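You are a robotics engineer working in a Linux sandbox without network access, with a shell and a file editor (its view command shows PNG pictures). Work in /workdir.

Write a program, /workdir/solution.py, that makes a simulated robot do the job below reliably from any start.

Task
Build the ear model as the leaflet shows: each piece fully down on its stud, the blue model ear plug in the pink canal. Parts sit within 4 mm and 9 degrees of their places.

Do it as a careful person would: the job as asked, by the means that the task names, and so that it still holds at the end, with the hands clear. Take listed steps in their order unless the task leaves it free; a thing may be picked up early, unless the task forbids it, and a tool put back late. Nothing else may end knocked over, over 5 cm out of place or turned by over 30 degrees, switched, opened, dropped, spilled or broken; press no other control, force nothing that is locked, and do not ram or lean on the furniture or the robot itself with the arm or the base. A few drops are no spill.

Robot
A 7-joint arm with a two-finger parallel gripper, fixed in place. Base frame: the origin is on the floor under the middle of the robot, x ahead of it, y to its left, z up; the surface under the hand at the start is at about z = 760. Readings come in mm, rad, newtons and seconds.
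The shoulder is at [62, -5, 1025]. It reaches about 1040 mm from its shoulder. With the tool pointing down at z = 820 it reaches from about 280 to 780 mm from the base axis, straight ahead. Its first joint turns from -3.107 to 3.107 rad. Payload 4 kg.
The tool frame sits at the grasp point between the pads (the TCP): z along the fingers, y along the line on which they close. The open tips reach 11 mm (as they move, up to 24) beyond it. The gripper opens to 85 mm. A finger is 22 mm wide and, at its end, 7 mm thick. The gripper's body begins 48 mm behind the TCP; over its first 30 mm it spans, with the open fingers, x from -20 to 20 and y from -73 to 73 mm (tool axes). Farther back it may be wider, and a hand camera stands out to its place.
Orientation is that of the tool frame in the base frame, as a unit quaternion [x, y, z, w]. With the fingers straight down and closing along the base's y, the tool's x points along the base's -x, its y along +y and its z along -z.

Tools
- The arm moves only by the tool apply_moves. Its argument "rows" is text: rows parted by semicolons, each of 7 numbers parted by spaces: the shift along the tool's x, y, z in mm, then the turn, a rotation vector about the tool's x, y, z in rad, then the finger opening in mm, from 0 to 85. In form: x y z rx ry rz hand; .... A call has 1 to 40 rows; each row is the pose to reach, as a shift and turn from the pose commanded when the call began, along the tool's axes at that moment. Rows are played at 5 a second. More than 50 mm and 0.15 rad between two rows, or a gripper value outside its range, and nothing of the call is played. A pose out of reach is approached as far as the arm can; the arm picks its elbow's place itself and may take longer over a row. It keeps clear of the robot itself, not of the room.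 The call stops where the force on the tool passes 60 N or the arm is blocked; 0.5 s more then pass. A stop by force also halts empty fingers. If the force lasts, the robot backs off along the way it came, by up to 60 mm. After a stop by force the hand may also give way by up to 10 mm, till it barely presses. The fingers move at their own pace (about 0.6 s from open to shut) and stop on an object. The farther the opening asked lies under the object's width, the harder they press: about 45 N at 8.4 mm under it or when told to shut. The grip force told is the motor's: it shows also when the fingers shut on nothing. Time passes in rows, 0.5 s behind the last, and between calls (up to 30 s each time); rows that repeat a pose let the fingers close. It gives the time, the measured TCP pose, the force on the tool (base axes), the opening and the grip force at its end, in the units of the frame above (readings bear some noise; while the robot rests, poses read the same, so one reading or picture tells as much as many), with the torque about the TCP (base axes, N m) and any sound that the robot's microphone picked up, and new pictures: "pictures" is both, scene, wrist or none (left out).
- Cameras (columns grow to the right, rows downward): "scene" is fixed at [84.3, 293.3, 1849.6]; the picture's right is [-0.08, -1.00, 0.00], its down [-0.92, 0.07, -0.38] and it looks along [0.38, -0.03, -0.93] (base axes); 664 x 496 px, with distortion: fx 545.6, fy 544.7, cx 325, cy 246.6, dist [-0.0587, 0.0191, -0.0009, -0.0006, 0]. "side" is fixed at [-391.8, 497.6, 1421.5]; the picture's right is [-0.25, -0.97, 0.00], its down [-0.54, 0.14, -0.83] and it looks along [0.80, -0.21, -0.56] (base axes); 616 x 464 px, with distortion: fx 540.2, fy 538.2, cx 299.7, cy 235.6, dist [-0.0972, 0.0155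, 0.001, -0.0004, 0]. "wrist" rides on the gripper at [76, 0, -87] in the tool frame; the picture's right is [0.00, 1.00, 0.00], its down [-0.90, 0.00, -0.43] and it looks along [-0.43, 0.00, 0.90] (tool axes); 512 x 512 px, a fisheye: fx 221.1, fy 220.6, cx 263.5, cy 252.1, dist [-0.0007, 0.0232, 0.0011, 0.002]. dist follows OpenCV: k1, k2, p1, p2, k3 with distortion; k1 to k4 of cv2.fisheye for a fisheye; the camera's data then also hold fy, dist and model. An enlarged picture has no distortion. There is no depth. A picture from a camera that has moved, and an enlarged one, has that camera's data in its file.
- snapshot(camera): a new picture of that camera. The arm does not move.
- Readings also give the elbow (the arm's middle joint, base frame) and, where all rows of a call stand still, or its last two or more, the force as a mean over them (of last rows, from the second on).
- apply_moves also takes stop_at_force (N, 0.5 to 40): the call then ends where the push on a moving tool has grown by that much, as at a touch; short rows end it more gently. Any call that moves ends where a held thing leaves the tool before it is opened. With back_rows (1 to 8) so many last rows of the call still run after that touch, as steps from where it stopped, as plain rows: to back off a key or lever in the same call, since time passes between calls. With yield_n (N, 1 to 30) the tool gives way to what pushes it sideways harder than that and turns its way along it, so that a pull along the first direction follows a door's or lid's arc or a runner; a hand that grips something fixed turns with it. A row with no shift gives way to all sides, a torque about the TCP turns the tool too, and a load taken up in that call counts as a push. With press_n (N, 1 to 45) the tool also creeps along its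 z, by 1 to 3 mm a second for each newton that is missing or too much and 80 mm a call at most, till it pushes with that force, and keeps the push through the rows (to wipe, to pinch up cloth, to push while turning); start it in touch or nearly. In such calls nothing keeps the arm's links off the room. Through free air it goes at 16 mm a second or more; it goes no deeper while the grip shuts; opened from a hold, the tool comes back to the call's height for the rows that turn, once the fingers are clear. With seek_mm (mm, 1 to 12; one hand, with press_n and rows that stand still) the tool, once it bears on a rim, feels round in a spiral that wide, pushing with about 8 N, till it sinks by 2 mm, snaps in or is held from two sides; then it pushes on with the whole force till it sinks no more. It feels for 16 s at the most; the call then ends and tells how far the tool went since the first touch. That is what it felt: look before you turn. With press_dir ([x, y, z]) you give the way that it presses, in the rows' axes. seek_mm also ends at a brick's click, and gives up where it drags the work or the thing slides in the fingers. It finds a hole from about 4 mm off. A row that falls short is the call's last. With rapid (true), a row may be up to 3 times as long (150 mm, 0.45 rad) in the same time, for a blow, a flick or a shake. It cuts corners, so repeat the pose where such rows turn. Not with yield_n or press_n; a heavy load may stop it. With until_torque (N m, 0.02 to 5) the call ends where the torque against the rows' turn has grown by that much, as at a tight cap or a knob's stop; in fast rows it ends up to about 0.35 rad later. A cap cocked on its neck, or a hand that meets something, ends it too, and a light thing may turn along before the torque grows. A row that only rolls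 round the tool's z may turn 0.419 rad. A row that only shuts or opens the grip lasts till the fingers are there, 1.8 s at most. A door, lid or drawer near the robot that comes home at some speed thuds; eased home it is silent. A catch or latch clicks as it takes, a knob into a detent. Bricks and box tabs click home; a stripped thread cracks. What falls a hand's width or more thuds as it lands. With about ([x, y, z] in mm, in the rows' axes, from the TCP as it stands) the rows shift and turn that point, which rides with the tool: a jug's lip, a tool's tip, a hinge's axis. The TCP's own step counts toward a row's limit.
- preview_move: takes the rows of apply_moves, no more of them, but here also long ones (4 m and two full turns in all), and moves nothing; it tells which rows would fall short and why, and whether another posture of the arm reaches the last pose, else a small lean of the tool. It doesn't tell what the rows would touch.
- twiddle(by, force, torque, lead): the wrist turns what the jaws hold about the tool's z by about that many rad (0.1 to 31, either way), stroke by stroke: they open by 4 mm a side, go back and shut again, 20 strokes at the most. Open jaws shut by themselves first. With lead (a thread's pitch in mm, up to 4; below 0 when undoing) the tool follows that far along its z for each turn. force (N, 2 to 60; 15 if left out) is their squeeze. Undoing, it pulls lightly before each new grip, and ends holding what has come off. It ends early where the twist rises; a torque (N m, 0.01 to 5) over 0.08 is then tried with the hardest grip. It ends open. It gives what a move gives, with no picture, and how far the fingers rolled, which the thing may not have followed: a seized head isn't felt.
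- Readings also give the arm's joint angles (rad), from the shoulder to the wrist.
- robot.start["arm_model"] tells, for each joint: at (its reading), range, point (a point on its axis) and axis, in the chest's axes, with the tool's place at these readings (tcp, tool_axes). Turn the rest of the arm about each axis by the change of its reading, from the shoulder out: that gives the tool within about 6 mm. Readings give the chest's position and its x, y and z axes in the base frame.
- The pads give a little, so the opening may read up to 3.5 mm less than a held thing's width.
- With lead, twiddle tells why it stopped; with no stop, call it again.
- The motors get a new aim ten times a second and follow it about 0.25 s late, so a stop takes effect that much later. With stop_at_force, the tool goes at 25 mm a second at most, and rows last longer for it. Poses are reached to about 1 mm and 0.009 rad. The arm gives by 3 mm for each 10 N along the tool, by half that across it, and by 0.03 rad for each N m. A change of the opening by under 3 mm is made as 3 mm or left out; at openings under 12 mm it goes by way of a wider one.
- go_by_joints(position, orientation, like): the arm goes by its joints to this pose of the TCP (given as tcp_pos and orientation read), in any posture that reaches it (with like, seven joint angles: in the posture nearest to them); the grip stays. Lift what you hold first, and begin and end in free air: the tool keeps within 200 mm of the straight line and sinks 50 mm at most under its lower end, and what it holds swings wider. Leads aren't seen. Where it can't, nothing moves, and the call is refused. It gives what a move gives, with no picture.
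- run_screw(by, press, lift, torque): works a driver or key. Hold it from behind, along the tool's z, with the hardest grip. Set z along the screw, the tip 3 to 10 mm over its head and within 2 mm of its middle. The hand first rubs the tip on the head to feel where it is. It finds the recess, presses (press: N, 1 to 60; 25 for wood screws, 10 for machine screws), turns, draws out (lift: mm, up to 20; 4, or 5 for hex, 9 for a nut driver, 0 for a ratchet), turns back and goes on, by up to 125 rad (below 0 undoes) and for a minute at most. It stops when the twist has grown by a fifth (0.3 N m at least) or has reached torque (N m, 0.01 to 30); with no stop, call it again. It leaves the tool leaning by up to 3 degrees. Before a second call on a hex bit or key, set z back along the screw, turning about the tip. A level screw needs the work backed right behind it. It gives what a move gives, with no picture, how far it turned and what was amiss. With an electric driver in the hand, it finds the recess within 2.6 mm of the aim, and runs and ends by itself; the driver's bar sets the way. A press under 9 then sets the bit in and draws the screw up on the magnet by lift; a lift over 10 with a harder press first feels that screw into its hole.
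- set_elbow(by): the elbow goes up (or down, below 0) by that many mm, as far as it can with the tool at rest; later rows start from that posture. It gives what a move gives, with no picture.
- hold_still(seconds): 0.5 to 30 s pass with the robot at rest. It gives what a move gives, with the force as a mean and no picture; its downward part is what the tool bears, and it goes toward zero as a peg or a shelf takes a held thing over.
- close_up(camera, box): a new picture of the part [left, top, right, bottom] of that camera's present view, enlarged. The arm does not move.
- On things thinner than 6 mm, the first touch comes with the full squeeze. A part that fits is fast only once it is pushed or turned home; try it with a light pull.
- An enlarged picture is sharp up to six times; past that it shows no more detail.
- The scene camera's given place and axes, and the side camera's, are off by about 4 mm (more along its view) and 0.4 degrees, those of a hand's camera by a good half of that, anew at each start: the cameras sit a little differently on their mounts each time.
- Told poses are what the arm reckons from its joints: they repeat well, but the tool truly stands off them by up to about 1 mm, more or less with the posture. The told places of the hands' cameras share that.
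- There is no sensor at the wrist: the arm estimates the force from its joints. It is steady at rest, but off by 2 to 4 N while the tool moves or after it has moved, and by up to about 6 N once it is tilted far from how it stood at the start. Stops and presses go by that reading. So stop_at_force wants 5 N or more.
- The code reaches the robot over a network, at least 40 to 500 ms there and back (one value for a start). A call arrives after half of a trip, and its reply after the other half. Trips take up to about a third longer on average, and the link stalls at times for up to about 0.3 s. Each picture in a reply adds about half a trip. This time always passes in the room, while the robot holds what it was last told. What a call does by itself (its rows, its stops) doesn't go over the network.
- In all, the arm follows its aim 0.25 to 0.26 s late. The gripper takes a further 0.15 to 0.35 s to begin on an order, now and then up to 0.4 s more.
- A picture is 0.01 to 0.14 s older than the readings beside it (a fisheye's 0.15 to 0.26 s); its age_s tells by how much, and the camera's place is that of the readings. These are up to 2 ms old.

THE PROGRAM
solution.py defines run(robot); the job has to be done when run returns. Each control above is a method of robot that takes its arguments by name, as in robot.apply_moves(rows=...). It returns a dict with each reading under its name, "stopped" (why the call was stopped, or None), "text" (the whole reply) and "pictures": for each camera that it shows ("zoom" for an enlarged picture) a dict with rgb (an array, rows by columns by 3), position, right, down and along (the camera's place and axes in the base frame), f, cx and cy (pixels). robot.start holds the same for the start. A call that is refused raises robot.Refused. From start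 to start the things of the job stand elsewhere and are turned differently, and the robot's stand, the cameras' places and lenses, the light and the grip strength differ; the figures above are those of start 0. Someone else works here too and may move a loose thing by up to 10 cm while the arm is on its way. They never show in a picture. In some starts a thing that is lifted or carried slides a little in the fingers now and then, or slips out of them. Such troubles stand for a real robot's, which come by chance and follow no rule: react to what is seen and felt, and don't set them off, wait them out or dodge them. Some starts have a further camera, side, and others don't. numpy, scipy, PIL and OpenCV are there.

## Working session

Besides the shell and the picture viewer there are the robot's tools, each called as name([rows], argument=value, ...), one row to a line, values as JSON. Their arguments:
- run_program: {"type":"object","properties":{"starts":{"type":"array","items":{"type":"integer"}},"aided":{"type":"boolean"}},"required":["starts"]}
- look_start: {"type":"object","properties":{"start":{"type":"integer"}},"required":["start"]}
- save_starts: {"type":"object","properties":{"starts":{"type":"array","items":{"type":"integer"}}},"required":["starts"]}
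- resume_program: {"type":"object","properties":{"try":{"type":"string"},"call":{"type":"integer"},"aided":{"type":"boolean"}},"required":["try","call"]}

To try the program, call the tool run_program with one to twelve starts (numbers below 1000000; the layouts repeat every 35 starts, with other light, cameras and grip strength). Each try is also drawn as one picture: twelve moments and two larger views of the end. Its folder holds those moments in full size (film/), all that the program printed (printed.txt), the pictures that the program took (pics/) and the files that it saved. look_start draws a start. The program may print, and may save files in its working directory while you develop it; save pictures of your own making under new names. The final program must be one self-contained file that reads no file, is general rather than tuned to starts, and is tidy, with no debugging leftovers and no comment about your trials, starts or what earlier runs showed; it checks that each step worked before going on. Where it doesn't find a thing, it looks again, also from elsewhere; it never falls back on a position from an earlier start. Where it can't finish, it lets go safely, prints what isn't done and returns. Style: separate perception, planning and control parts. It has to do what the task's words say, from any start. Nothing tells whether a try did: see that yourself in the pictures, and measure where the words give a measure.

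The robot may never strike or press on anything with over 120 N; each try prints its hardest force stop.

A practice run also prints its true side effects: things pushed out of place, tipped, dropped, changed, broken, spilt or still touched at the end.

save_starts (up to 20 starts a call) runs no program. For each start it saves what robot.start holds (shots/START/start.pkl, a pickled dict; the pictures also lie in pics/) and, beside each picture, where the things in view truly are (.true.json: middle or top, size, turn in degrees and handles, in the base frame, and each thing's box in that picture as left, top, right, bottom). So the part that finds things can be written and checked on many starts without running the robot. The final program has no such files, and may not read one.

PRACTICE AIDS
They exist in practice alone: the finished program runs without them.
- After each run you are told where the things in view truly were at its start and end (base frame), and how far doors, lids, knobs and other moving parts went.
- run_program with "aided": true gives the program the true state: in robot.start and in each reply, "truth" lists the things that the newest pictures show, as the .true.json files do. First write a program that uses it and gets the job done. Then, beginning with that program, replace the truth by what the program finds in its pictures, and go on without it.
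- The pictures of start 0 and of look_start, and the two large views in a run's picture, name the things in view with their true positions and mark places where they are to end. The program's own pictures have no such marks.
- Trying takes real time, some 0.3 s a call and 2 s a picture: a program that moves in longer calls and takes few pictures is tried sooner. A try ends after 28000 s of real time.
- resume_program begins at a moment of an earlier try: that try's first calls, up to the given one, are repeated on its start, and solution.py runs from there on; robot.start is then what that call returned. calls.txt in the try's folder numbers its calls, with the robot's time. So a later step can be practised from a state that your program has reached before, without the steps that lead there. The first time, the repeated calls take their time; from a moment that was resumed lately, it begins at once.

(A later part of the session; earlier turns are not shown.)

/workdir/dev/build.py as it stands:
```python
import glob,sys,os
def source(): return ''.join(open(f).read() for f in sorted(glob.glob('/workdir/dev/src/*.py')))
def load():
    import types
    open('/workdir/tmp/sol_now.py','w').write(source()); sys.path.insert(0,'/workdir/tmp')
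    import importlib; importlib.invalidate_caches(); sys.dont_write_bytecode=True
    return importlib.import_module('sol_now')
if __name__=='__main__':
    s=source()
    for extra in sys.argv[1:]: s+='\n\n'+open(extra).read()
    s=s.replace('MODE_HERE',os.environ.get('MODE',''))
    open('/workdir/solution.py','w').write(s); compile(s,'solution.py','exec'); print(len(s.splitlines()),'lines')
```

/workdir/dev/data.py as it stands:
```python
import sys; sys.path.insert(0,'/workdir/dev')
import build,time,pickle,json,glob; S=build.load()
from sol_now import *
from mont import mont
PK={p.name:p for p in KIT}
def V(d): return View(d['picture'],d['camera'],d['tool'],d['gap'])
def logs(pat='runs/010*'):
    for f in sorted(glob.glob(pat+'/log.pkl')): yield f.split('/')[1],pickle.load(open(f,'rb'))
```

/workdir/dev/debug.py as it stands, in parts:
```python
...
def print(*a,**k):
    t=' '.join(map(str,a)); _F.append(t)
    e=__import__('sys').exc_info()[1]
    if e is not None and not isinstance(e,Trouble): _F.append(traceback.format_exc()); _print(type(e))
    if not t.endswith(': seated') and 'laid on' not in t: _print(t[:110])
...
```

```bash
cd /workdir; ls runs/016_start100 runs/016_start100/film | head -40; sed -n 83,89p dev/src/21_kit_data.py; python - <<'EOF'
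import json,glob
for f in sorted(glob.glob('shots/0/pics/*.true.json'))[:1]:
    d=json.load(open(f)); print(d.keys())
    for t in d['things']:
        if 'canal' in t['name'] or 'plug' in t['name']: print(t)
    for k in d:
        if k!='things': print(k,str(d[k])[:600])
EOF
for s in 100 101 102 103 104 105; do echo == $s; grep -v ": seated" runs/016_start$s/dbg.txt | grep -v "^   \. " | cut -c1-120; done
```

```text
runs/016_start100:
calls.txt
dbg.txt
film
film.png
log.pkl
pics
printed.txt
solution.py

runs/016_start100/film:
00_0s.png
01_41s.png
02_67s.png
03_118s.png
04_177s.png
05_256s.png
06_317s.png
07_445s.png
08_620s.png
09_807s.png
10_908s.png
11_1029s.png
    Piece('wide canal piece', colour=(190, 118, 107), seat=(-66, 0, 0), stud_angle=0,
          rounding=1, outline='''
        25.3,19.8 24.3,20.7 23.1,21.0 -22.6,21.0 -24.0,20.8 -25.1,20.1 -25.5,19.6 -25.9,18.5
        -26.1,8.1 -25.9,-18.3 -25.6,-19.5 -25.2,-20.0 -24.1,-20.8 -22.8,-21.0 22.2,-21.0
        23.6,-20.9 24.8,-20.3 25.6,-19.3 25.9,-18.0 26.0,-10.1 25.9,17.2 25.8,18.7''', relief='''
        HJ QR ST TT TU TU OP II EE BA A9 A9 A9 99 99 A9 A9 AA AA AA A9 A9 AA AA AA A9 A9 A9 A9 99
        A9 A9 A9 A9 DD II NN SS TT UU ST RR II'''),
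dict_keys(['time_s', 'things'])
{'name': 'wide canal piece', 'centre': [275.0, 419.0, 777.0], 'size': [52.0, 42.0, 18.0], 'yaw': -70.0, 'tilt': 0, 'foot_top_z': [768.0, 786.0], 'box': [240, 355, 273, 386]}
{'name': 'narrow canal piece', 'centre': [756.0, 28.0, 769.0], 'size': [35.0, 35.0, 18.0], 'yaw': 162.0, 'tilt': 0, 'foot_top_z': [760.0, 778.0], 'box': [412, 138, 429, 154]}
{'name': 'model ear plug', 'centre': [210.0, 488.0, 777.0], 'size': [48.0, 22.0, 19.0], 'yaw': 132.0, 'tilt': 0, 'foot_top_z': [768.0, 787.0], 'box': [211, 396, 233, 418]}
time_s 0.0
== 100
stirrup bone: it no longer lies where it did
anvil bone: laid on the board for a better grip
the ear model is built
== 101
the ear model is built
== 102
balance organ: it is not clear how it lies
throat tube: laid on the board for a better grip
the ear model is built
== 103
cochlea: laid on the board for a better grip
stirrup bone: laid on the board for a better grip
stirrup bone: laid on the board for a better grip
the ear model is built
== 104
the ear model is built
== 105
cochlea: it is not clear how it lies
throat tube: laid on the board for a better grip
hammer bone: laid on the board for a better grip
the ear model is built
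```

```bash
cd /workdir && grep -n -B3 -A4 "not clear" runs/016_start102/dbg.txt runs/016_start105/dbg.txt | cut -c1-220 | sed 's/runs.016_start//' ; grep -n -B4 -A1 "laid on" runs/016_start103/dbg.txt | cut -c1-200; cat dev/t_loc2.py; cat dev/mont.py
```

```text
102/dbg.txt-9-   . #75 feel left [0.5, -0.2, 3.8] F [-0.4, -1.2, 2.1] stopped in row 5: the force on the tool 
102/dbg.txt-10-   . #82 L6 seated [0.87, 0.95] d[0.3, -0.4, -0.3] r[-0.1, -1.3, -0.3] 
102/dbg.txt-11-cochlea: seated
102/dbg.txt:12:balance organ: it is not clear how it lies
102/dbg.txt-13-   . L7 plate 0.65 n1046 d[0.4, 0.1, -0.1] r[-0.0, -0.0, -0.0]
102/dbg.txt-14-   . #108 L8 locate balance organ 0.92 at [482.0, -337.0, 768.0] tilt 0 sight [0.73, 0.73, 0.67] | truth d[-0.2, 0.0, -0.0] tilt 0/0 dyaw 0.6
102/dbg.txt-15-   . #111 L9 confirm [0.94] d[-0.2, 0.0, 0.1] r[0.0, -0.0, 0.0] | truth d[-0.4, 0.0, 0.0] tilt 0/0 dyaw 0.6
102/dbg.txt-16-   . #117 take w 63.5 gap 63.2 open 80 lean 0 cost 2.8 goal tilt 0 t=142
--
105/dbg.txt-1-   . plate [395.87, 225.41, 782.05] -44.96 tilt 0.07 [396.0, 226.0, 778.0] -45.0 mount [0.3, 1.6, -6.6] [-0.13, -0.18, -0.04] 0.78
105/dbg.txt-2-   . board [1.0, 40.2, -14.0] -0.07 {'nerv': 0.69, 'wide': 0.66, 'mode': 0.85, 'hamm': 0.92, 'oute': 0.92, 'stir': 0.88, 'eard': 0.88, 'bala': 0.87, 'coch': 0.94, 'narr': 0.96, 'thro': 0.93, '
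105/dbg.txt:3:cochlea: it is not clear how it lies
105/dbg.txt-4-   . L1 plate 0.69 n1111 d[0.1, 0.2, -0.3] r[-0.0, 0.0, -0.0]
105/dbg.txt-5-   . #66 L2 locate cochlea 0.96 at [770.0, -74.0, 759.0] tilt 0 sight [0.96, 0.96, 0.9] | truth d[-0.0, -0.7, -0.9] tilt 0/0 dyaw 0.1
105/dbg.txt-6-   . #69 L3 confirm [0.98] d[0.0, 0.2, -0.1] r[-0.0, -0.0, -0.2] | truth d[-0.0, -0.5, -1.0] tilt 0/0 dyaw -0.1
105/dbg.txt-7-   . #75 take w 36.9 gap 36.7 open 53 lean 0 cost 1.5 goal tilt 0 t=90
4-   . #57 L2 confirm [0.95] d[-0.1, 0.3, -0.1] r[-0.0, 0.0, -0.0] | truth d[-0.2, -0.2, -1.0] tilt 14/15 dyaw 0.3
5-   . #63 take w 47.9 gap 47.7 open 64 lean 2 cost 1.5 goal tilt 0 t=74
6-   . #65 feel left [0.9, -0.2, 4.5] F [-0.3, -0.5, 0.9] stopped in row 11: the force on the tool
7-   . #68 lay at [587.0, 77.0, 768.0] tilt 0
8:cochlea: laid on the board for a better grip
9-   . #78 L3 locate cochlea 0.88 at [588.0, 76.0, 768.0] tilt 0 sight [0.92, 0.86, 0.84] | truth d[0.5, 0.2, -0.2] tilt 0/0 dyaw 0.0
--
46-   . #240 L28 confirm [0.97] d[0.1, 0.4, -0.1] r[0.0, -0.0, -0.1] | truth d[-0.3, -0.2, -0.6] tilt 95/94 dyaw 1.2
47-   . #244 take w 30.3 gap 29.6 open 46 lean 7 cost 7.1 goal tilt 95 t=291
48-   . #248 feel left [-1.0, 0.1, 4.4] F [-1.7, 0.2, 2.9] stopped in row 11: the force on the tool
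49-   . #251 lay at [607.0, 26.0, 779.0] tilt 95
50:stirrup bone: laid on the board for a better grip
51-   . #261 L29 locate stirrup bone 0.84 at [606.0, 27.0, 778.0] tilt 95 sight [0.73, 0.8, 0.83] | truth d[0.0, 0.7, -0.6] tilt 95/94 dyaw 0.2
52-   . #264 L30 confirm [0.92] d[0.3, -0.4, 0.1] r[0.0, -0.0, 0.2] | truth d[0.3, 0.3, -0.5] tilt 95/94 dyaw 0.5
53-   . #270 take w 30.3 gap 29.2 open 46 lean 53 cost 11.6 goal tilt 16 t=321
54-   . #274 feel left [0.1, -0.2, 5.1] F [-1.3, -1.2, 0.2] stopped in row 11: the force on the tool
55-   . #277 lay at [586.0, 52.0, 771.0] tilt 16
56:stirrup bone: laid on the board for a better grip
57-   . #285 L31 locate stirrup bone 0.95 at [586.0, 52.0, 768.0] tilt 0 sight [0.73, 0.83, 0.72] | truth d[0.2, 0.7, 0.0] tilt 0/0 dyaw 0.3
import sys; sys.path.insert(0,'/workdir/dev')
from data import *
def VV(d): v=V(d); v.screens=d.get('screens',[]); return v
def relocate(e):
    p=PK[e['piece']]; B=Bench(e['plate']); B.board=e['board']; B.seated=[PK[n] for n in e.get('seated',[])]; views=[VV(d) for d in e['views']]; Sg=[]
    lo=Lookout.__new__(Lookout); lo.bench=B; lo.mistakes={q:[] for q in KIT}
    for v in views: Sg+=[s for s in lo.sightings(TopView(v,e['cast'],B.plate,e['place'],p.radius+35,.6),p) if np.linalg.norm((s.place-e['place'])[:2])<25][:1]
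    return p,views,Sg,B
def overlay(p,F,v):
    im=v.rgb[...,::-1].copy()
    if F is None: return im
    px=silhouette(p,F,v)[1]
    for q in px: cv2.circle(im,tuple(np.round(q).astype(int)),1,(0,255,0),-1)
    c=(px.min(0)+px.max(0))/2; h=np.ptp(px,axis=0).max()/2+25; x0,y0=(c-h).clip(0).astype(int); x1,y1=(c+h).astype(int); return im[y0:y1,x0:x1]
if __name__=='__main__':
  ims=[]; lab=[]
  for n,L in logs(sys.argv[1]):
    for i,e in enumerate(L):
        if e['tag']!='locate' or not eval(sys.argv[2]): continue
        p,views,Sg,B=relocate(e); t0=time.time(); t=e['truth']
        if len(Sg)<2: print(n,i,p.name,'no sightings'); ims+=[overlay(p,None,v) for v in views]; lab+=[str(i)]*3; continue
        R=locate(p,views,Sg,B); F=R.frame; c=apply(F,(p.corners.min(0)+p.corners.max(0))/2)
        print(f"{n} L{i} {p.name[:6]} sh {R.share:.2f} merit {R.merit:.2f} tilt {tilt_of(F)/DEG:.0f} {time.time()-t0:.1f}s",t and f"/{t['tilt']} d {np.round(c-t['centre'],1)} dyaw {wrap(np.arctan2(F[1,0],F[0,0])-t['yaw']*DEG)/DEG:.1f}")
        ims+=[overlay(p,F,v) for v in views]; lab+=[str(i)]*3
  if ims: mont(ims[:36],6,(200,200),labels=lab)
import cv2,numpy as np,sys,glob,pickle
def mont(ims,cols,size=None,out='/workdir/tmp/a.png',labels=None):
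    size=size or (ims[0].shape[1],ims[0].shape[0])
    o=[]
    for i,m in enumerate(ims):
        if m.ndim==2: m=cv2.cvtColor(m,cv2.COLOR_GRAY2BGR)
        s=min(size[0]/m.shape[1],size[1]/m.shape[0]); m=cv2.resize(m,(int(m.shape[1]*s),int(m.shape[0]*s)),interpolation=cv2.INTER_AREA if s<1 else cv2.INTER_LINEAR)
        c=np.zeros((size[1],size[0],3),np.uint8); c[:m.shape[0],:m.shape[1]]=m
        if labels: cv2.putText(c,str(labels[i]),(4,16),0,.5,(0,0,0),3); cv2.putText(c,str(labels[i]),(4,16),0,.5,(0,255,255),1)
        o.append(c)
    while len(o)%cols: o.append(o[0]*0)
    cv2.imwrite(out,np.vstack([np.hstack(o[i:i+cols]) for i in range(0,len(o),cols)]))
if __name__=='__main__':
    L=pickle.load(open(sys.argv[1]+'/log.pkl','rb')); a,b,c,s=map(int,sys.argv[2:6]); L=L[a:b]
    mont([l['pic']['rgb'][...,::-1] for l in L],c,(s,s),out=sys.argv[6] if len(sys.argv)>6 else '/workdir/tmp/a.png',labels=[f"{a+i} {l['tag']} {l['pic']['f']:.0f}" for i,l in enumerate(L)])
```

run_program(starts=[106,107,108,109,110,111,112,113,114,115,116,117], aided=true)

```text
start 106: the program ran to its end; ended at 1080 s after 648 calls; force stops 0; side effects: none; picture: runs/017_start106/film.png
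truly, at the start (base frame, mm): ear model base middle [431.0, 191.0, 778.0], turned -45.0 degrees; outer ear middle [423.0, 460.0, 779.0], turned 81.0 degrees; wide canal piece middle [262.0, 340.0, 777.0], turned -31.0 degrees; narrow canal piece middle [762.0, 159.0, 769.0], turned -151.0 degrees; eardrum middle [570.0, 275.0, 776.0], turned 33.0 degrees; hammer bone middle [341.0, 560.0, 775.0], turned 119.0 degrees; anvil bone middle [751.0, -51.0, 769.0], turned -14.0 degrees; stirrup bone middle [652.0, 215.0, 776.0], turned -58.0 degrees; balance organ middle [559.0, 7.0, 778.0], turned 76.0 degrees; cochlea middle [860.0, 61.0, 772.0], turned 18.0 degrees; nerve middle [123.0, 486.0, 769.0], turned 145.0 degrees; throat tube middle [686.0, -136.0, 769.0], turned -159.0 degrees; model ear plug middle [165.0, 375.0, 777.0], turned -158.0 degrees; walnut work board middle [460.0, 219.0, 764.0], turned -45.0 degrees
truly, at the end (base frame, mm): ear model base middle [431.0, 191.0, 778.0], turned -45.0 degrees; outer ear middle [346.0, 279.0, 793.0], turned -45.0 degrees; wide canal piece middle [384.0, 238.0, 791.0], turned -45.0 degrees; narrow canal piece middle [418.0, 205.0, 791.0], turned -45.0 degrees; eardrum middle [433.0, 192.0, 790.0], turned -45.0 degrees; hammer bone middle [457.0, 196.0, 791.0], turned -46.0 degrees; anvil bone middle [478.0, 178.0, 791.0], turned -45.0 degrees; stirrup bone middle [476.0, 157.0, 790.0], turned -46.0 degrees; balance organ middle [522.0, 151.0, 792.0], turned -45.0 degrees; cochlea middle [486.0, 102.0, 794.0], turned -45.0 degrees; nerve middle [523.0, 104.0, 791.0], turned -45.0 degrees; throat tube middle [435.0, 120.0, 791.0], turned -45.0 degrees; model ear plug middle [383.0, 239.0, 802.0], turned -45.0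 degrees; walnut work board middle [460.0, 219.0, 764.0], turned -45.0 degrees
truly, parts that move: right mouse button slides from 0 (shut) to 1 (open) mm: -0 at the start, -0 to -0 on the way, -0 at the end; camera swivel arm turns from -90 (shut) to 90 (open) degrees: -0 at the start, -0 to -0 on the way, -0 at the end; mouse wheel turns from 0 (shut) to 360 (open) degrees: -0 at the start, -0 to -0 on the way, -0 at the end; left mouse button slides from 0 (shut) to 1 (open) mm: -0 at the start, -0 to -0 on the way, -0 at the end
the ear model is built

start 107: the program ran to its end; ended at 1435 s after 738 calls; force stops 0; side effects: none; picture: runs/017_start107/film.png
truly, at the start (base frame, mm): ear model base middle [354.0, -272.0, 778.0], turned -89.0 degrees; outer ear middle [467.0, -53.0, 779.0], turned -83.0 degrees; wide canal piece middle [367.0, -67.0, 777.0], turned 93.0 degrees; narrow canal piece middle [263.0, -518.0, 775.0], turned -103.0 degrees; eardrum middle [529.0, -210.0, 776.0], turned -67.0 degrees; hammer bone middle [508.0, 131.0, 769.0], turned -6.0 degrees; anvil bone middle [326.0, -671.0, 769.0], turned -116.0 degrees; stirrup bone middle [475.0, -165.0, 776.0], turned -159.0 degrees; balance organ middle [412.0, -641.0, 770.0], turned -127.0 degrees; cochlea middle [516.0, -674.0, 772.0], turned -143.0 degrees; nerve middle [341.0, 147.0, 769.0], turned -47.0 degrees; throat tube middle [569.0, -477.0, 777.0], turned 175.0 degrees; model ear plug middle [602.0, 22.0, 769.0], turned -89.0 degrees
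truly, at the end (base frame, mm): ear model base middle [354.0, -272.0, 778.0], turned -89.0 degrees; outer ear middle [355.0, -149.0, 793.0], turned -90.0 degrees; wide canal piece middle [354.0, -205.0, 791.0], turned 90.0 degrees; narrow canal piece middle [354.0, -252.0, 791.0], turned -90.0 degrees; eardrum middle [356.0, -272.0, 790.0], turned -89.0 degrees; hammer bone middle [376.0, -285.0, 791.0], turned -90.0 degrees; anvil bone middle [378.0, -313.0, 791.0], turned -90.0 degrees; stirrup bone middle [362.0, -327.0, 790.0], turned -89.0 degrees; balance organ middle [391.0, -363.0, 792.0], turned -89.0 degrees; cochlea middle [331.0, -373.0, 794.0], turned -89.0 degrees; nerve middle [359.0, -398.0, 791.0], turned -89.0 degrees; throat tube middle [307.0, -325.0, 791.0], turned -90.0 degrees; model ear plug middle [353.0, -204.0, 802.0], turned -91.0 degrees; walnut work board middle [417.0, -274.0, 764.0], turned -89.0 degrees
truly, parts that move: right mouse button slides from 0 (shut) to 1 (open) mm: -0 at the start, -0 to -0 on the way, -0 at the end; camera swivel arm turns from -90 (shut) to 90 (open) degrees: -0 at the start, -0 to -0 on the way, -0 at the end; left mouse button slides from 0 (shut) to 1 (open) mm: -0 at the start, -0 to -0 on the way, -0 at the end
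cochlea: a move ended early (stopped in row 18: the held thing left the tool; the commanded pose is now the me
nerve: a move ended early (stopped in row 6: the held thing left the tool; the commanded pose is now the measu
the ear model is built

start 108: the program ran to its end; ended at 1218 s after 711 calls; force stops 0; side effects: none; picture: runs/017_start108/film.png
truly, at the start (base frame, mm): ear model base middle [340.0, -120.0, 778.0], turned -90.0 degrees; outer ear middle [457.0, 124.0, 779.0], turned 45.0 degrees; wide canal piece middle [318.0, 98.0, 777.0], turned 0.0 degrees; narrow canal piece middle [218.0, -344.0, 774.0], turned -6.0 degrees; eardrum middle [526.0, -1.0, 776.0], turned -50.0 degrees; hammer bone middle [258.0, 178.0, 777.0], turned 27.0 degrees; anvil bone middle [369.0, -321.0, 777.0], turned 104.0 degrees; stirrup bone middle [482.0, -114.0, 776.0], turned 157.0 degrees; balance organ middle [313.0, -426.0, 778.0], turned 125.0 degrees; cochlea middle [427.0, -416.0, 780.0], turned 68.0 degrees; nerve middle [533.0, 265.0, 769.0], turned 50.0 degrees; throat tube middle [223.0, -412.0, 776.0], turned -180.0 degrees; model ear plug middle [575.0, 181.0, 769.0], turned -86.0 degrees; ear model leaflet middle [712.0, -78.0, 893.0], turned -85.0 degrees; demonstration ear block middle [515.0, 384.0, 781.0], turned -90.0 degrees; walnut work board middle [380.0, -120.0, 764.0], turned -90.0 degrees
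truly, at the end (base frame, mm): ear model base middle [340.0, -120.0, 778.0], turned -90.0 degrees; outer ear middle [342.0, 2.0, 793.0], turned -90.0 degrees; wide canal piece middle [340.0, -54.0, 791.0], turned -90.0 degrees; narrow canal piece middle [340.0, -100.0, 791.0], turned -90.0 degrees; eardrum middle [341.0, -120.0, 790.0], turned -90.0 degrees; hammer bone middle [362.0, -135.0, 791.0], turned -90.0 degrees; anvil bone middle [364.0, -162.0, 791.0], turned -90.0 degrees; stirrup bone middle [348.0, -175.0, 790.0], turned -91.0 degrees; balance organ middle [376.0, -213.0, 792.0], turned -91.0 degrees; cochlea middle [316.0, -221.0, 794.0], turned -90.0 degrees; nerve middle [343.0, -247.0, 791.0], turned -89.0 degrees; throat tube middle [293.0, -172.0, 791.0], turned -90.0 degrees; model ear plug middle [340.0, -53.0, 802.0], turned -90.0 degrees; walnut work board middle [380.0, -120.0, 764.0], turned -90.0 degrees; ear model leaflet middle [712.0, -78.0, 893.0], turned -85.0 degrees
truly, parts that move: right mouse button slides from 0 (shut) to 1 (open) mm: -0 at the start, -0 to -0 on the way, -0 at the end; camera swivel arm turns from -90 (shut) to 90 (open) degrees: -0 at the start, -0 to -0 on the way, -0 at the end; mouse wheel turns from 0 (shut) to 360 (open) degrees: -0 at the start, -0 to -0 on the way, -0 at the end; left mouse button slides from 0 (shut) to 1 (open) mm: -0 at the start, -0 to -0 on the way, -0 at the end; ear plug case lid turns from 0 (shut) to 170 (open) degrees: 26 at the start, 26 to 26 on the way, 26 at the end
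cochlea: a move ended early (stopped in row 6: the held thing left the tool; the commanded pose is now the mea
the ear model is built

start 109: the program ran to its end; ended at 1299 s after 789 calls; force stops 0; side effects: none; picture: runs/017_start109/film.png
truly, at the start (base frame, mm): ear model base middle [396.0, 297.0, 778.0], turned -45.0 degrees; outer ear middle [403.0, 542.0, 779.0], turned -60.0 degrees; wide canal piece middle [226.0, 436.0, 777.0], turned 45.0 degrees; narrow canal piece middle [631.0, 90.0, 777.0], turned -33.0 degrees; eardrum middle [449.0, 484.0, 776.0], turned 143.0 degrees; hammer bone middle [152.0, 604.0, 769.0], turned 82.0 degrees; anvil bone middle [505.0, 60.0, 777.0], turned 62.0 degrees; stirrup bone middle [593.0, 334.0, 776.0], turned -68.0 degrees; balance organ middle [668.0, 301.0, 777.0], turned -142.0 degrees; cochlea middle [556.0, 116.0, 780.0], turned -107.0 degrees; nerve middle [334.0, 647.0, 773.0], turned -11.0 degrees; throat tube middle [710.0, -6.0, 769.0], turned 85.0 degrees; model ear plug middle [278.0, 709.0, 769.0], turned -105.0 degrees; walnut work board middle [424.0, 325.0, 764.0], turned -45.0 degrees
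truly, at the end (base frame, mm): ear model base middle [396.0, 297.0, 778.0], turned -45.0 degrees; outer ear middle [311.0, 385.0, 793.0], turned -45.0 degrees; wide canal piece middle [349.0, 344.0, 791.0], turned 135.0 degrees; narrow canal piece middle [382.0, 311.0, 791.0], turned -45.0 degrees; eardrum middle [397.0, 298.0, 790.0], turned -45.0 degrees; hammer bone middle [421.0, 303.0, 791.0], turned -45.0 degrees; anvil bone middle [442.0, 285.0, 791.0], turned -45.0 degrees; stirrup bone middle [441.0, 264.0, 790.0], turned -46.0 degrees; balance organ middle [486.0, 257.0, 792.0], turned -45.0 degrees; cochlea middle [451.0, 209.0, 794.0], turned -45.0 degrees; nerve middle [488.0, 210.0, 791.0], turned -45.0 degrees; throat tube middle [400.0, 227.0, 791.0], turned -45.0 degrees; model ear plug middle [347.0, 345.0, 802.0], turned -45.0 degrees; walnut work board middle [424.0, 325.0, 764.0], turned -45.0 degrees
truly, parts that move: right mouse button slides from 0 (shut) to 1 (open) mm: -0 at the start, -0 to -0 on the way, -0 at the end; camera swivel arm turns from -90 (shut) to 90 (open) degrees: -0 at the start, -0 to -0 on the way, -0 at the end; left mouse button slides from 0 (shut) to 1 (open) mm: -0 at the start, -0 to -0 on the way, -0 at the end; ear plug case lid turns from 0 (shut) to 170 (open) degrees: 26 at the start, 26 to 26 on the way, 26 at the end
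eardrum: a move ended early (the held thing left the tool; the commanded pose is now the measured one)
wide canal piece: a move ended early (stopped in row 6: the held thing left the tool; the commanded pose is no
the ear model is built

start 110: the program ran to its end; ended at 2860 s after 1555 calls; force stops 0; side effects: none; picture: runs/017_start110/film.png
truly, at the start (base frame, mm): ear model base middle [396.0, 226.0, 778.0], turned -45.0 degrees; outer ear middle [361.0, 523.0, 779.0], turned 138.0 degrees; wide canal piece middle [280.0, 419.0, 777.0], turned -149.0 degrees; narrow canal piece middle [681.0, 19.0, 773.0], turned -68.0 degrees; eardrum middle [405.0, 417.0, 776.0], turned 14.0 degrees; hammer bone middle [195.0, 611.0, 769.0], turned -102.0 degrees; anvil bone middle [597.0, -97.0, 769.0], turned -26.0 degrees; stirrup bone middle [494.0, 337.0, 776.0], turned -103.0 degrees; balance organ middle [704.0, 207.0, 776.0], turned -171.0 degrees; cochlea middle [757.0, 38.0, 772.0], turned -71.0 degrees; nerve middle [169.0, 442.0, 777.0], turned -168.0 degrees; throat tube middle [551.0, 22.0, 777.0], turned -68.0 degrees; model ear plug middle [150.0, 544.0, 769.0], turned 133.0 degrees; walnut work board middle [424.0, 255.0, 764.0], turned -45.0 degrees; ear model leaflet middle [688.0, 508.0, 893.0], turned -39.0 degrees
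truly, at the end (base frame, mm): ear model base middle [396.0, 226.0, 778.0], turned -45.0 degrees; outer ear middle [361.0, 523.0, 779.0], turned 138.0 degrees; wide canal piece middle [280.0, 419.0, 777.0], turned -149.0 degrees; narrow canal piece middle [681.0, 19.0, 773.0], turned -67.0 degrees; eardrum middle [405.0, 417.0, 776.0], turned 14.0 degrees; hammer bone middle [346.0, 358.0, 791.0], turned -69.0 degrees; anvil bone middle [442.0, 213.0, 791.0], turned -45.0 degrees; stirrup bone middle [441.0, 193.0, 790.0], turned -45.0 degrees; balance organ middle [487.0, 186.0, 792.0], turned -45.0 degrees; cochlea middle [451.0, 139.0, 794.0], turned -45.0 degrees; nerve middle [487.0, 139.0, 791.0], turned -45.0 degrees; throat tube middle [399.0, 156.0, 791.0], turned -44.0 degrees; model ear plug middle [150.0, 544.0, 769.0], turned 133.0 degrees; walnut work board middle [424.0, 255.0, 764.0], turned -45.0 degrees
truly, parts that move: right mouse button slides from 0 (shut) to 1 (open) mm: -0 at the start, -0 to -0 on the way, -0 at the end; left mouse button slides from 0 (shut) to 1 (open) mm: -0 at the start, -0 to -0 on the way, -0 at the end; ear plug case lid turns from 0 (shut) to 170 (open) degrees: 26 at the start, 26 to 26 on the way, 26 at the end; camera swivel arm turns from -90 (shut) to 90 (open) degrees: -0 at the start, -0 to -0 on the way, -0 at the end; mouse wheel turns from 0 (shut) to 360 (open) degrees: -0 at the start, -0 to -0 on the way, -0 at the end
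cochlea: a move ended early (stopped in row 13: the held thing left the tool; the commanded pose is now the me
cochlea: it is not clear how it lies
cochlea: a move ended early (the held thing left the tool; the commanded pose is now the measured one)
hammer bone: a move ended early (stopped in row 7: the held thing left the tool; the commanded pose is now the
hammer bone: it is not clear how it lies
hammer bone: it is not clear how it lies
hammer bone: it is not clear how it lies
hammer bone: it is not clear how it lies
hammer bone: it is not clear how it lies
hammer bone: it is not clear how it lies
hammer bone: it is not clear how it lies
hammer bone: it is not clear how it lies
hammer bone: it is not clear how it lies
hammer bone: it is not clear how it lies
hammer bone: it is not clear how it lies
hammer bone: it is not clear how it lies
hammer bone: it is not clear how it lies
hammer bone: it is not clear how it lies
hammer bone: it is not clear how it lies
stopped: the hammer bone could not be seated
not seated: hammer bone, eardrum, narrow canal piece, wide canal piece, outer ear, model ear plug

start 111: the program ran to its end; ended at 1187 s after 660 calls; force stops 0; side effects: none; picture: runs/017_start111/film.png
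truly, at the start (base frame, mm): ear model base middle [340.0, -120.0, 778.0], turned -90.0 degrees; outer ear middle [433.0, 100.0, 779.0], turned -84.0 degrees; wide canal piece middle [298.0, 111.0, 777.0], turned 80.0 degrees; narrow canal piece middle [252.0, -320.0, 777.0], turned -146.0 degrees; eardrum middle [468.0, -232.0, 776.0], turned -38.0 degrees; hammer bone middle [301.0, 275.0, 769.0], turned 163.0 degrees; anvil bone middle [338.0, -380.0, 777.0], turned 147.0 degrees; stirrup bone middle [497.0, 37.0, 776.0], turned -16.0 degrees; balance organ middle [509.0, -329.0, 778.0], turned -67.0 degrees; cochlea middle [482.0, -451.0, 780.0], turned -160.0 degrees; nerve middle [415.0, 254.0, 769.0], turned 140.0 degrees; throat tube middle [219.0, -412.0, 772.0], turned 123.0 degrees; model ear plug middle [544.0, 174.0, 770.0], turned -90.0 degrees; walnut work board middle [380.0, -120.0, 764.0], turned -90.0 degrees; ear model leaflet middle [692.0, -45.0, 893.0], turned -98.0 degrees
truly, at the end (base frame, mm): ear model base middle [339.0, -120.0, 778.0], turned -90.0 degrees; outer ear middle [341.0, 3.0, 793.0], turned -90.0 degrees; wide canal piece middle [339.0, -54.0, 791.0], turned -90.0 degrees; narrow canal piece middle [339.0, -101.0, 791.0], turned -91.0 degrees; eardrum middle [341.0, -120.0, 790.0], turned -90.0 degrees; hammer bone middle [362.0, -134.0, 791.0], turned -90.0 degrees; anvil bone middle [363.0, -162.0, 791.0], turned -90.0 degrees; stirrup bone middle [348.0, -175.0, 790.0], turned -90.0 degrees; balance organ middle [375.0, -213.0, 792.0], turned -90.0 degrees; cochlea middle [316.0, -221.0, 794.0], turned -90.0 degrees; nerve middle [343.0, -247.0, 791.0], turned -91.0 degrees; throat tube middle [292.0, -173.0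, 791.0], turned -90.0 degrees; model ear plug middle [339.0, -52.0, 802.0], turned -90.0 degrees; walnut work board middle [380.0, -120.0, 764.0], turned -90.0 degrees; ear model leaflet middle [692.0, -45.0, 893.0], turned -98.0 degrees
truly, parts that move: right mouse button slides from 0 (shut) to 1 (open) mm: -0 at the start, -0 to -0 on the way, -0 at the end; camera swivel arm turns from -90 (shut) to 90 (open) degrees: -0 at the start, -0 to -0 on the way, -0 at the end; left mouse button slides from 0 (shut) to 1 (open) mm: -0 at the start, -0 to -0 on the way, -0 at the end
the ear model is built

start 112: the program ran to its end; ended at 1083 s after 629 calls; force stops 0; side effects: none; picture: runs/017_start112/film.png
truly, at the start (base frame, mm): ear model base middle [390.0, -220.0, 778.0], turned -90.0 degrees; outer ear middle [541.0, -4.0, 779.0], turned 100.0 degrees; wide canal piece middle [397.0, -9.0, 777.0], turned 79.0 degrees; narrow canal piece middle [345.0, -466.0, 777.0], turned 179.0 degrees; eardrum middle [535.0, -228.0, 776.0], turned -133.0 degrees; hammer bone middle [349.0, 226.0, 769.0], turned 166.0 degrees; anvil bone middle [420.0, -452.0, 777.0], turned -69.0 degrees; stirrup bone middle [542.0, -95.0, 776.0], turned 138.0 degrees; balance organ middle [585.0, -492.0, 777.0], turned -84.0 degrees; cochlea middle [478.0, -628.0, 772.0], turned 7.0 degrees; nerve middle [516.0, 198.0, 769.0], turned -77.0 degrees; throat tube middle [378.0, -622.0, 769.0], turned -48.0 degrees; model ear plug middle [551.0, 106.0, 777.0], turned 159.0 degrees; walnut work board middle [430.0, -220.0, 764.0], turned -90.0 degrees
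truly, at the end (base frame, mm): ear model base middle [390.0, -220.0, 778.0], turned -90.0 degrees; outer ear middle [392.0, -97.0, 793.0], turned -89.0 degrees; wide canal piece middle [390.0, -154.0, 791.0], turned 90.0 degrees; narrow canal piece middle [390.0, -200.0, 791.0], turned -90.0 degrees; eardrum middle [392.0, -220.0, 790.0], turned -90.0 degrees; hammer bone middle [412.0, -234.0, 791.0], turned -90.0 degrees; anvil bone middle [414.0, -262.0, 791.0], turned -90.0 degrees; stirrup bone middle [398.0, -275.0, 790.0], turned -91.0 degrees; balance organ middle [426.0, -313.0, 792.0], turned -90.0 degrees; cochlea middle [366.0, -321.0, 794.0], turned -90.0 degrees; nerve middle [393.0, -346.0, 791.0], turned -91.0 degrees; throat tube middle [342.0, -273.0, 791.0], turned -90.0 degrees; model ear plug middle [390.0, -152.0, 802.0], turned -90.0 degrees; walnut work board middle [430.0, -220.0, 764.0], turned -90.0 degrees
truly, parts that move: right mouse button slides from 0 (shut) to 1 (open) mm: -0 at the start, -0 to -0 on the way, -0 at the end; camera swivel arm turns from -90 (shut) to 90 (open) degrees: -0 at the start, -0 to -0 on the way, -0 at the end; left mouse button slides from 0 (shut) to 1 (open) mm: -0 at the start, -0 to -0 on the way, -0 at the end; ear plug case lid turns from 0 (shut) to 170 (open) degrees: 26 at the start, 26 to 26 on the way, 26 at the end
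the ear model is built

start 113: the program ran to its end; ended at 1064 s after 617 calls; force stops 0; side effects: none; picture: runs/017_start113/film.png
truly, at the start (base frame, mm): ear model base middle [467.0, 156.0, 778.0], turned -45.0 degrees; outer ear middle [377.0, 377.0, 779.0], turned -39.0 degrees; wide canal piece middle [288.0, 285.0, 777.0], turned -75.0 degrees; narrow canal piece middle [588.0, -20.0, 777.0], turned 11.0 degrees; eardrum middle [649.0, 166.0, 776.0], turned -156.0 degrees; hammer bone middle [284.0, 553.0, 769.0], turned 8.0 degrees; anvil bone middle [601.0, -111.0, 777.0], turned 56.0 degrees; stirrup bone middle [594.0, 187.0, 776.0], turned -59.0 degrees; balance organ middle [810.0, 112.0, 774.0], turned 87.0 degrees; cochlea middle [658.0, 25.0, 780.0], turned 86.0 degrees; nerve middle [361.0, 596.0, 769.0], turned 23.0 degrees; throat tube middle [867.0, 7.0, 769.0], turned -5.0 degrees; model ear plug middle [288.0, 420.0, 777.0], turned -151.0 degrees; walnut work board middle [495.0, 184.0, 764.0], turned -45.0 degrees; ear model leaflet middle [637.0, 502.0, 893.0], turned -41.0 degrees; demonstration ear block middle [234.0, 636.0, 781.0], turned -45.0 degrees
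truly, at the end (base frame, mm): ear model base middle [467.0, 156.0, 778.0], turned -45.0 degrees; outer ear middle [381.0, 244.0, 793.0], turned -45.0 degrees; wide canal piece middle [420.0, 202.0, 791.0], turned 135.0 degrees; narrow canal piece middle [453.0, 169.0, 791.0], turned -45.0 degrees; eardrum middle [468.0, 157.0, 790.0], turned -46.0 degrees; hammer bone middle [492.0, 161.0, 791.0], turned -45.0 degrees; anvil bone middle [513.0, 143.0, 791.0], turned -45.0 degrees; stirrup bone middle [511.0, 123.0, 790.0], turned -46.0 degrees; balance organ middle [557.0, 116.0, 792.0], turned -45.0 degrees; cochlea middle [521.0, 67.0, 794.0], turned -45.0 degrees; nerve middle [559.0, 69.0, 791.0], turned -45.0 degrees; throat tube middle [471.0, 85.0, 791.0], turned -45.0 degrees; model ear plug middle [419.0, 203.0, 802.0], turned -45.0 degrees; walnut work board middle [495.0, 184.0, 764.0], turned -45.0 degrees
truly, parts that move: right mouse button slides from 0 (shut) to 1 (open) mm: -0 at the start, -0 to -0 on the way, -0 at the end; mouse wheel turns from 0 (shut) to 360 (open) degrees: -0 at the start, -0 to -0 on the way, -0 at the end; left mouse button slides from 0 (shut) to 1 (open) mm: -0 at the start, -0 to -0 on the way, -0 at the end
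the ear model is built

start 114: the program ran to its end; ended at 1075 s after 658 calls; force stops 0; side effects: none; picture: runs/017_start114/film.png
truly, at the start (base frame, mm): ear model base middle [340.0, -120.0, 778.0], turned -90.0 degrees; outer ear middle [481.0, 38.0, 779.0], turned -173.0 degrees; wide canal piece middle [318.0, 98.0, 777.0], turned 0.0 degrees; narrow canal piece middle [429.0, -500.0, 769.0], turned 134.0 degrees; eardrum middle [528.0, -208.0, 776.0], turned 144.0 degrees; hammer bone middle [330.0, 211.0, 777.0], turned 41.0 degrees; anvil bone middle [241.0, -335.0, 777.0], turned 179.0 degrees; stirrup bone middle [521.0, -134.0, 776.0], turned 128.0 degrees; balance organ middle [531.0, -512.0, 770.0], turned 57.0 degrees; cochlea middle [560.0, -326.0, 772.0], turned 14.0 degrees; nerve middle [502.0, 185.0, 777.0], turned -101.0 degrees; throat tube middle [296.0, -433.0, 777.0], turned -31.0 degrees; model ear plug middle [545.0, 296.0, 769.0], turned -92.0 degrees; walnut work board middle [380.0, -120.0, 764.0], turned -90.0 degrees; ear model leaflet middle [697.0, 43.0, 893.0], turned -93.0 degrees
truly, at the end (base frame, mm): ear model base middle [340.0, -120.0, 778.0], turned -90.0 degrees; outer ear middle [342.0, 2.0, 793.0], turned -91.0 degrees; wide canal piece middle [340.0, -54.0, 791.0], turned -90.0 degrees; narrow canal piece middle [340.0, -100.0, 791.0], turned -89.0 degrees; eardrum middle [341.0, -120.0, 790.0], turned -90.0 degrees; hammer bone middle [362.0, -134.0, 791.0], turned -90.0 degrees; anvil bone middle [363.0, -162.0, 791.0], turned -90.0 degrees; stirrup bone middle [348.0, -175.0, 790.0], turned -90.0 degrees; balance organ middle [375.0, -212.0, 792.0], turned -90.0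 degrees; cochlea middle [317.0, -222.0, 794.0], turned -90.0 degrees; nerve middle [344.0, -246.0, 791.0], turned -91.0 degrees; throat tube middle [293.0, -172.0, 791.0], turned -90.0 degrees; model ear plug middle [340.0, -52.0, 802.0], turned -91.0 degrees; walnut work board middle [380.0, -120.0, 764.0], turned -90.0 degrees
truly, parts that move: right mouse button slides from 0 (shut) to 1 (open) mm: -0 at the start, -0 to -0 on the way, -0 at the end; camera swivel arm turns from -90 (shut) to 90 (open) degrees: -0 at the start, -0 to -0 on the way, -0 at the end; mouse wheel turns from 0 (shut) to 360 (open) degrees: -0 at the start, -0 to -0 on the way, -0 at the end; left mouse button slides from 0 (shut) to 1 (open) mm: -0 at the start, -0 to -0 on the way, -0 at the end; ear plug case lid turns from 0 (shut) to 170 (open) degrees: 26 at the start, 26 to 26 on the way, 26 at the end
the ear model is built

start 115: the program ran to its end; ended at 1417 s after 658 calls; force stops 0; side effects: none; picture: runs/017_start115/film.png
truly, at the start (base frame, mm): ear model base middle [390.0, -70.0, 778.0], turned -90.0 degrees; outer ear middle [483.0, 150.0, 779.0], turned -84.0 degrees; wide canal piece middle [352.0, 174.0, 777.0], turned -25.0 degrees; narrow canal piece middle [293.0, -371.0, 777.0], turned -20.0 degrees; eardrum middle [509.0, -32.0, 776.0], turned -94.0 degrees; hammer bone middle [483.0, 246.0, 777.0], turned -40.0 degrees; anvil bone middle [372.0, -488.0, 769.0], turned -18.0 degrees; stirrup bone middle [523.0, 50.0, 776.0], turned 151.0 degrees; balance organ middle [607.0, -341.0, 774.0], turned 82.0 degrees; cochlea middle [562.0, -490.0, 772.0], turned 24.0 degrees; nerve middle [436.0, 323.0, 769.0], turned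 -22.0 degrees; throat tube middle [421.0, -291.0, 777.0], turned 50.0 degrees; model ear plug middle [543.0, 244.0, 777.0], turned -83.0 degrees; walnut work board middle [430.0, -70.0, 764.0], turned -90.0 degrees; ear model leaflet middle [735.0, 19.0, 893.0], turned -80.0 degrees; right mouse button middle [748.0, -454.0, 785.0], slid to -0.0 (shut 0.0, open 1.0)
truly, at the end (base frame, mm): ear model base middle [390.0, -70.0, 778.0], turned -90.0 degrees; outer ear middle [392.0, 53.0, 793.0], turned -90.0 degrees; wide canal piece middle [390.0, -4.0, 791.0], turned -90.0 degrees; narrow canal piece middle [390.0, -51.0, 791.0], turned -90.0 degrees; eardrum middle [392.0, -70.0, 790.0], turned -90.0 degrees; hammer bone middle [412.0, -85.0, 791.0], turned -90.0 degrees; anvil bone middle [414.0, -112.0, 791.0], turned -90.0 degrees; stirrup bone middle [398.0, -125.0, 790.0], turned -91.0 degrees; balance organ middle [425.0, -163.0, 792.0], turned -90.0 degrees; cochlea middle [366.0, -172.0, 794.0], turned -90.0 degrees; nerve middle [393.0, -197.0, 791.0], turned -91.0 degrees; throat tube middle [343.0, -123.0, 791.0], turned -90.0 degrees; model ear plug middle [391.0, -2.0, 802.0], turned -90.0 degrees; walnut work board middle [430.0, -70.0, 764.0], turned -90.0 degrees; ear model leaflet middle [735.0, 19.0, 893.0], turned -80.0 degrees
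truly, parts that move: right mouse button slides from 0 (shut) to 1 (open) mm: -0 at the start, -0 to -0 on the way, -0 at the end; camera swivel arm turns from -90 (shut) to 90 (open) degrees: -0 at the start, -0 to -0 on the way, -0 at the end; left mouse button slides from 0 (shut) to 1 (open) mm: -0 at the start, -0 to -0 on the way, -0 at the end; ear plug case lid turns from 0 (shut) to 170 (open) degrees: 26 at the start, 26 to 26 on the way, 26 at the end
balance organ: it no longer lies where it did
outer ear: a move ended early (stopped in row 6: the held thing left the tool; the commanded pose is now the m
the ear model is built

start 116: the program ran to its end; ended at 1011 s after 639 calls; force stops 0; side effects: none; picture: runs/017_start116/film.png
truly, at the start (base frame, mm): ear model base middle [502.0, 262.0, 778.0], turned -45.0 degrees; outer ear middle [412.0, 483.0, 779.0], turned -39.0 degrees; wide canal piece middle [343.0, 394.0, 777.0], turned 173.0 degrees; narrow canal piece middle [783.0, 76.0, 777.0], turned 51.0 degrees; eardrum middle [610.0, 389.0, 776.0], turned -150.0 degrees; hammer bone middle [337.0, 625.0, 769.0], turned 75.0 degrees; anvil bone middle [613.0, 92.0, 777.0], turned -179.0 degrees; stirrup bone middle [672.0, 328.0, 776.0], turned 79.0 degrees; balance organ middle [734.0, 250.0, 778.0], turned -20.0 degrees; cochlea middle [758.0, -74.0, 772.0], turned 130.0 degrees; nerve middle [396.0, 654.0, 769.0], turned -50.0 degrees; throat tube middle [842.0, 141.0, 777.0], turned -152.0 degrees; model ear plug middle [204.0, 518.0, 769.0], turned 132.0 degrees; walnut work board middle [530.0, 290.0, 764.0], turned -45.0 degrees; ear model leaflet middle [781.0, 474.0, 893.0], turned -40.0 degrees
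truly, at the end (base frame, mm): ear model base middle [501.0, 262.0, 778.0], turned -45.0 degrees; outer ear middle [416.0, 351.0, 793.0], turned -45.0 degrees; wide canal piece middle [455.0, 309.0, 791.0], turned 135.0 degrees; narrow canal piece middle [488.0, 276.0, 791.0], turned -45.0 degrees; eardrum middle [503.0, 263.0, 790.0], turned -46.0 degrees; hammer bone middle [527.0, 267.0, 791.0], turned -45.0 degrees; anvil bone middle [548.0, 249.0, 791.0], turned -45.0 degrees; stirrup bone middle [546.0, 228.0, 790.0], turned -45.0 degrees; balance organ middle [592.0, 222.0, 792.0], turned -45.0 degrees; cochlea middle [556.0, 174.0, 794.0], turned -45.0 degrees; nerve middle [593.0, 175.0, 791.0], turned -46.0 degrees; throat tube middle [505.0, 191.0, 791.0], turned -45.0 degrees; model ear plug middle [454.0, 310.0, 802.0], turned -45.0 degrees; walnut work board middle [530.0, 290.0, 764.0], turned -45.0 degrees
truly, parts that move: right mouse button slides from 0 (shut) to 1 (open) mm: -0 at the start, -0 to -0 on the way, -0 at the end; left mouse button slides from 0 (shut) to 1 (open) mm: -0 at the start, -0 to -0 on the way, -0 at the end; ear plug case lid turns from 0 (shut) to 170 (open) degrees: 26 at the start, 26 to 26 on the way, 26 at the end
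the ear model is built

start 117: the program ran to its end; ended at 1206 s after 648 calls; force stops 0; side effects: none; picture: runs/017_start117/film.png
truly, at the start (base frame, mm): ear model base middle [502.0, 191.0, 778.0], turned -45.0 degrees; outer ear middle [459.0, 484.0, 779.0], turned -150.0 degrees; wide canal piece middle [312.0, 331.0, 777.0], turned -60.0 degrees; narrow canal piece middle [633.0, -96.0, 777.0], turned 169.0 degrees; eardrum middle [584.0, 321.0, 776.0], turned -160.0 degrees; hammer bone middle [270.0, 371.0, 777.0], turned -30.0 degrees; anvil bone middle [791.0, 88.0, 777.0], turned 50.0 degrees; stirrup bone middle [626.0, 250.0, 776.0], turned 160.0 degrees; balance organ middle [771.0, -114.0, 770.0], turned -35.0 degrees; cochlea middle [840.0, 1.0, 772.0], turned -22.0 degrees; nerve middle [351.0, 569.0, 769.0], turned 175.0 degrees; throat tube middle [680.0, 57.0, 777.0], turned 95.0 degrees; model ear plug middle [263.0, 450.0, 773.0], turned 3.0 degrees; walnut work board middle [530.0, 219.0, 764.0], turned -45.0 degrees
truly, at the end (base frame, mm): ear model base middle [502.0, 191.0, 778.0], turned -45.0 degrees; outer ear middle [416.0, 279.0, 793.0], turned -45.0 degrees; wide canal piece middle [455.0, 238.0, 791.0], turned -45.0 degrees; narrow canal piece middle [488.0, 205.0, 791.0], turned -45.0 degrees; eardrum middle [503.0, 192.0, 790.0], turned -45.0 degrees; hammer bone middle [527.0, 197.0, 791.0], turned -45.0 degrees; anvil bone middle [548.0, 179.0, 791.0], turned -45.0 degrees; stirrup bone middle [547.0, 158.0, 790.0], turned -45.0 degrees; balance organ middle [593.0, 151.0, 792.0], turned -45.0 degrees; cochlea middle [557.0, 102.0, 794.0], turned -45.0 degrees; nerve middle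 [594.0, 104.0, 791.0], turned -46.0 degrees; throat tube middle [506.0, 121.0, 791.0], turned -45.0 degrees; model ear plug middle [454.0, 240.0, 802.0], turned -45.0 degrees; walnut work board middle [530.0, 219.0, 764.0], turned -45.0 degrees
truly, parts that move: right mouse button slides from 0 (shut) to 1 (open) mm: -0 at the start, -0 to -0 on the way, -0 at the end; left mouse button slides from 0 (shut) to 1 (open) mm: -0 at the start, -0 to -0 on the way, -0 at the end; camera swivel arm turns from -90 (shut) to 90 (open) degrees: -0 at the start, -0 to -0 on the way, -0 at the end; ear plug case lid turns from 0 (shut) to 170 (open) degrees: 26 at the start, 26 to 26 on the way, 26 at the end
the ear model is built
```

```bash
cd /workdir; cat dev/data.py; grep -n "hammer" runs/017_start110/dbg.txt | head -8 | cut -c1-200; grep -n "STOP" runs/017_start1*/dbg.txt | sed 's/the held thing.*one//' | cut -c1-150; ls runs/017_start110/pics | wc -l; sed -n '440,470p' runs/017_start110/calls.txt | cut -c1-110
```

```text
import sys; sys.path.insert(0,'/workdir/dev')
import build,time,pickle,json,glob; S=build.load()
from sol_now import *
from mont import mont
PK={p.name:p for p in KIT}
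def V(d): return View(d['picture'],d['camera'],d['tool'],d['gap'])
def logs(pat='runs/010*'):
    for f in sorted(glob.glob(pat+'/log.pkl')): yield f.split('/')[1],pickle.load(open(f,'rb'))
107:   . #488 L59 locate hammer bone 0.83 at [206.0, 607.0, 760.0] tilt 0 sight [0.96, 0.96, 0.95] | truth d[-0.5, -0.5, 0.3] tilt 0/0 dyaw -0.1
112:hammer bone: a move ended early (stopped in row 7: the held thing left the tool; the commanded pose is now the measured one)
114:hammer bone: it is not clear how it lies
116:hammer bone: it is not clear how it lies
118:hammer bone: it is not clear how it lies
120:hammer bone: it is not clear how it lies
122:hammer bone: it is not clear how it lies
124:hammer bone: it is not clear how it lies
runs/017_start107/dbg.txt:6:   . STOP 64 apply_moves stopped in row 18:  [329.4, -482.5, 848.7] [-1.0, -0.1, 2.0]
runs/017_start107/dbg.txt:45:   . STOP 230 apply_moves stopped in row 6:  [350.2, 141.0, 838.4] [-0.2, 0.0, -0.1]
runs/017_start108/dbg.txt:11:   . STOP 87 apply_moves stopped in row 6:  [423.2, -392.0, 846.0] [0.7, -1.3, 0.2]
runs/017_start109/dbg.txt:88:   . STOP 413 go_by_joints  [424.1, 390.6, 854.9] [0.3, 0.8, 0.4]
runs/017_start109/dbg.txt:123:   . STOP 560 apply_moves stopped in row 6:  [226.0, 435.8, 845.4] [1.3, -0.2, -0.3]
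runs/017_start110/dbg.txt:7:   . STOP 61 apply_moves stopped in row 13:  [585.5, 92.8, 854.8] [1.8, 0.8, 2.4]
runs/017_start110/dbg.txt:29:   . STOP 151 go_by_joints  [518.5, 128.7, 856.2] [0.4, -0.5, 1.2]
runs/017_start110/dbg.txt:111:   . STOP 501 apply_moves stopped in row 7:  [368.6, 321.0, 854.4] [0.3, 1.0, 0.4]
runs/017_start115/dbg.txt:106:   . STOP 506 apply_moves stopped in row 6:  [514.7, 154.0, 843.3] [0.6, 0.3, -1.3]
1108
440 874.3 s apply_moves
441 876.6 s apply_moves
442 877.9 s apply_moves
443 878.1 s close_up
444 880.9 s apply_moves
445 881.1 s close_up
446 885.0 s apply_moves
447 885.2 s close_up
448 888.0 s apply_moves
449 888.2 s close_up
450 889.8 s apply_moves
451 890.0 s close_up
452 893.4 s apply_moves
453 893.6 s close_up
454 898.0 s apply_moves
455 899.9 s apply_moves
456 900.1 s close_up
457 901.4 s apply_moves
458 902.5 s apply_moves
459 903.5 s apply_moves
460 906.4 s apply_moves
461 908.3 s apply_moves
462 910.2 s apply_moves
463 910.4 s close_up
464 916.3 s apply_moves
465 916.5 s close_up
466 916.9 s close_up
467 918.1 s apply_moves
468 919.2 s apply_moves
469 920.3 s apply_moves
470 922.4 s apply_moves
```

```bash
cd /workdir && ls runs/017_start110/pics | sed -n '1,6p'; sed -n '500,520p' runs/017_start110/calls.txt | tr '\n' ';'; ls runs/017_start110/pics | grep -E "^(50|51)[0-9]" | head -30
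```

```text
000_scene.json
000_scene.png
000_side.json
000_side.png
000_wrist.json
000_wrist.png
500 978.4 s go_by_joints;501 980.4 s apply_moves;502 981.5 s apply_moves;503 983.8 s apply_moves;504 985.7 s apply_moves;505 985.9 s close_up;506 987.7 s apply_moves;507 988.0 s close_up;508 991.6 s apply_moves;509 991.8 s close_up;510 995.3 s apply_moves;511 995.5 s close_up;512 998.9 s apply_moves;513 999.1 s close_up;514 1001.7 s apply_moves;515 1001.9 s close_up;516 1003.6 s apply_moves;517 1009.3 s go_by_joints;518 1010.6 s apply_moves;519 1010.8 s close_up;520 1013.1 s apply_moves;501_zoom.json
501_zoom.png
503_zoom.json
503_zoom.png
506_zoom.json
506_zoom.png
513_zoom.json
513_zoom.png
515_zoom.json
515_zoom.png
516_zoom.json
516_zoom.png
```

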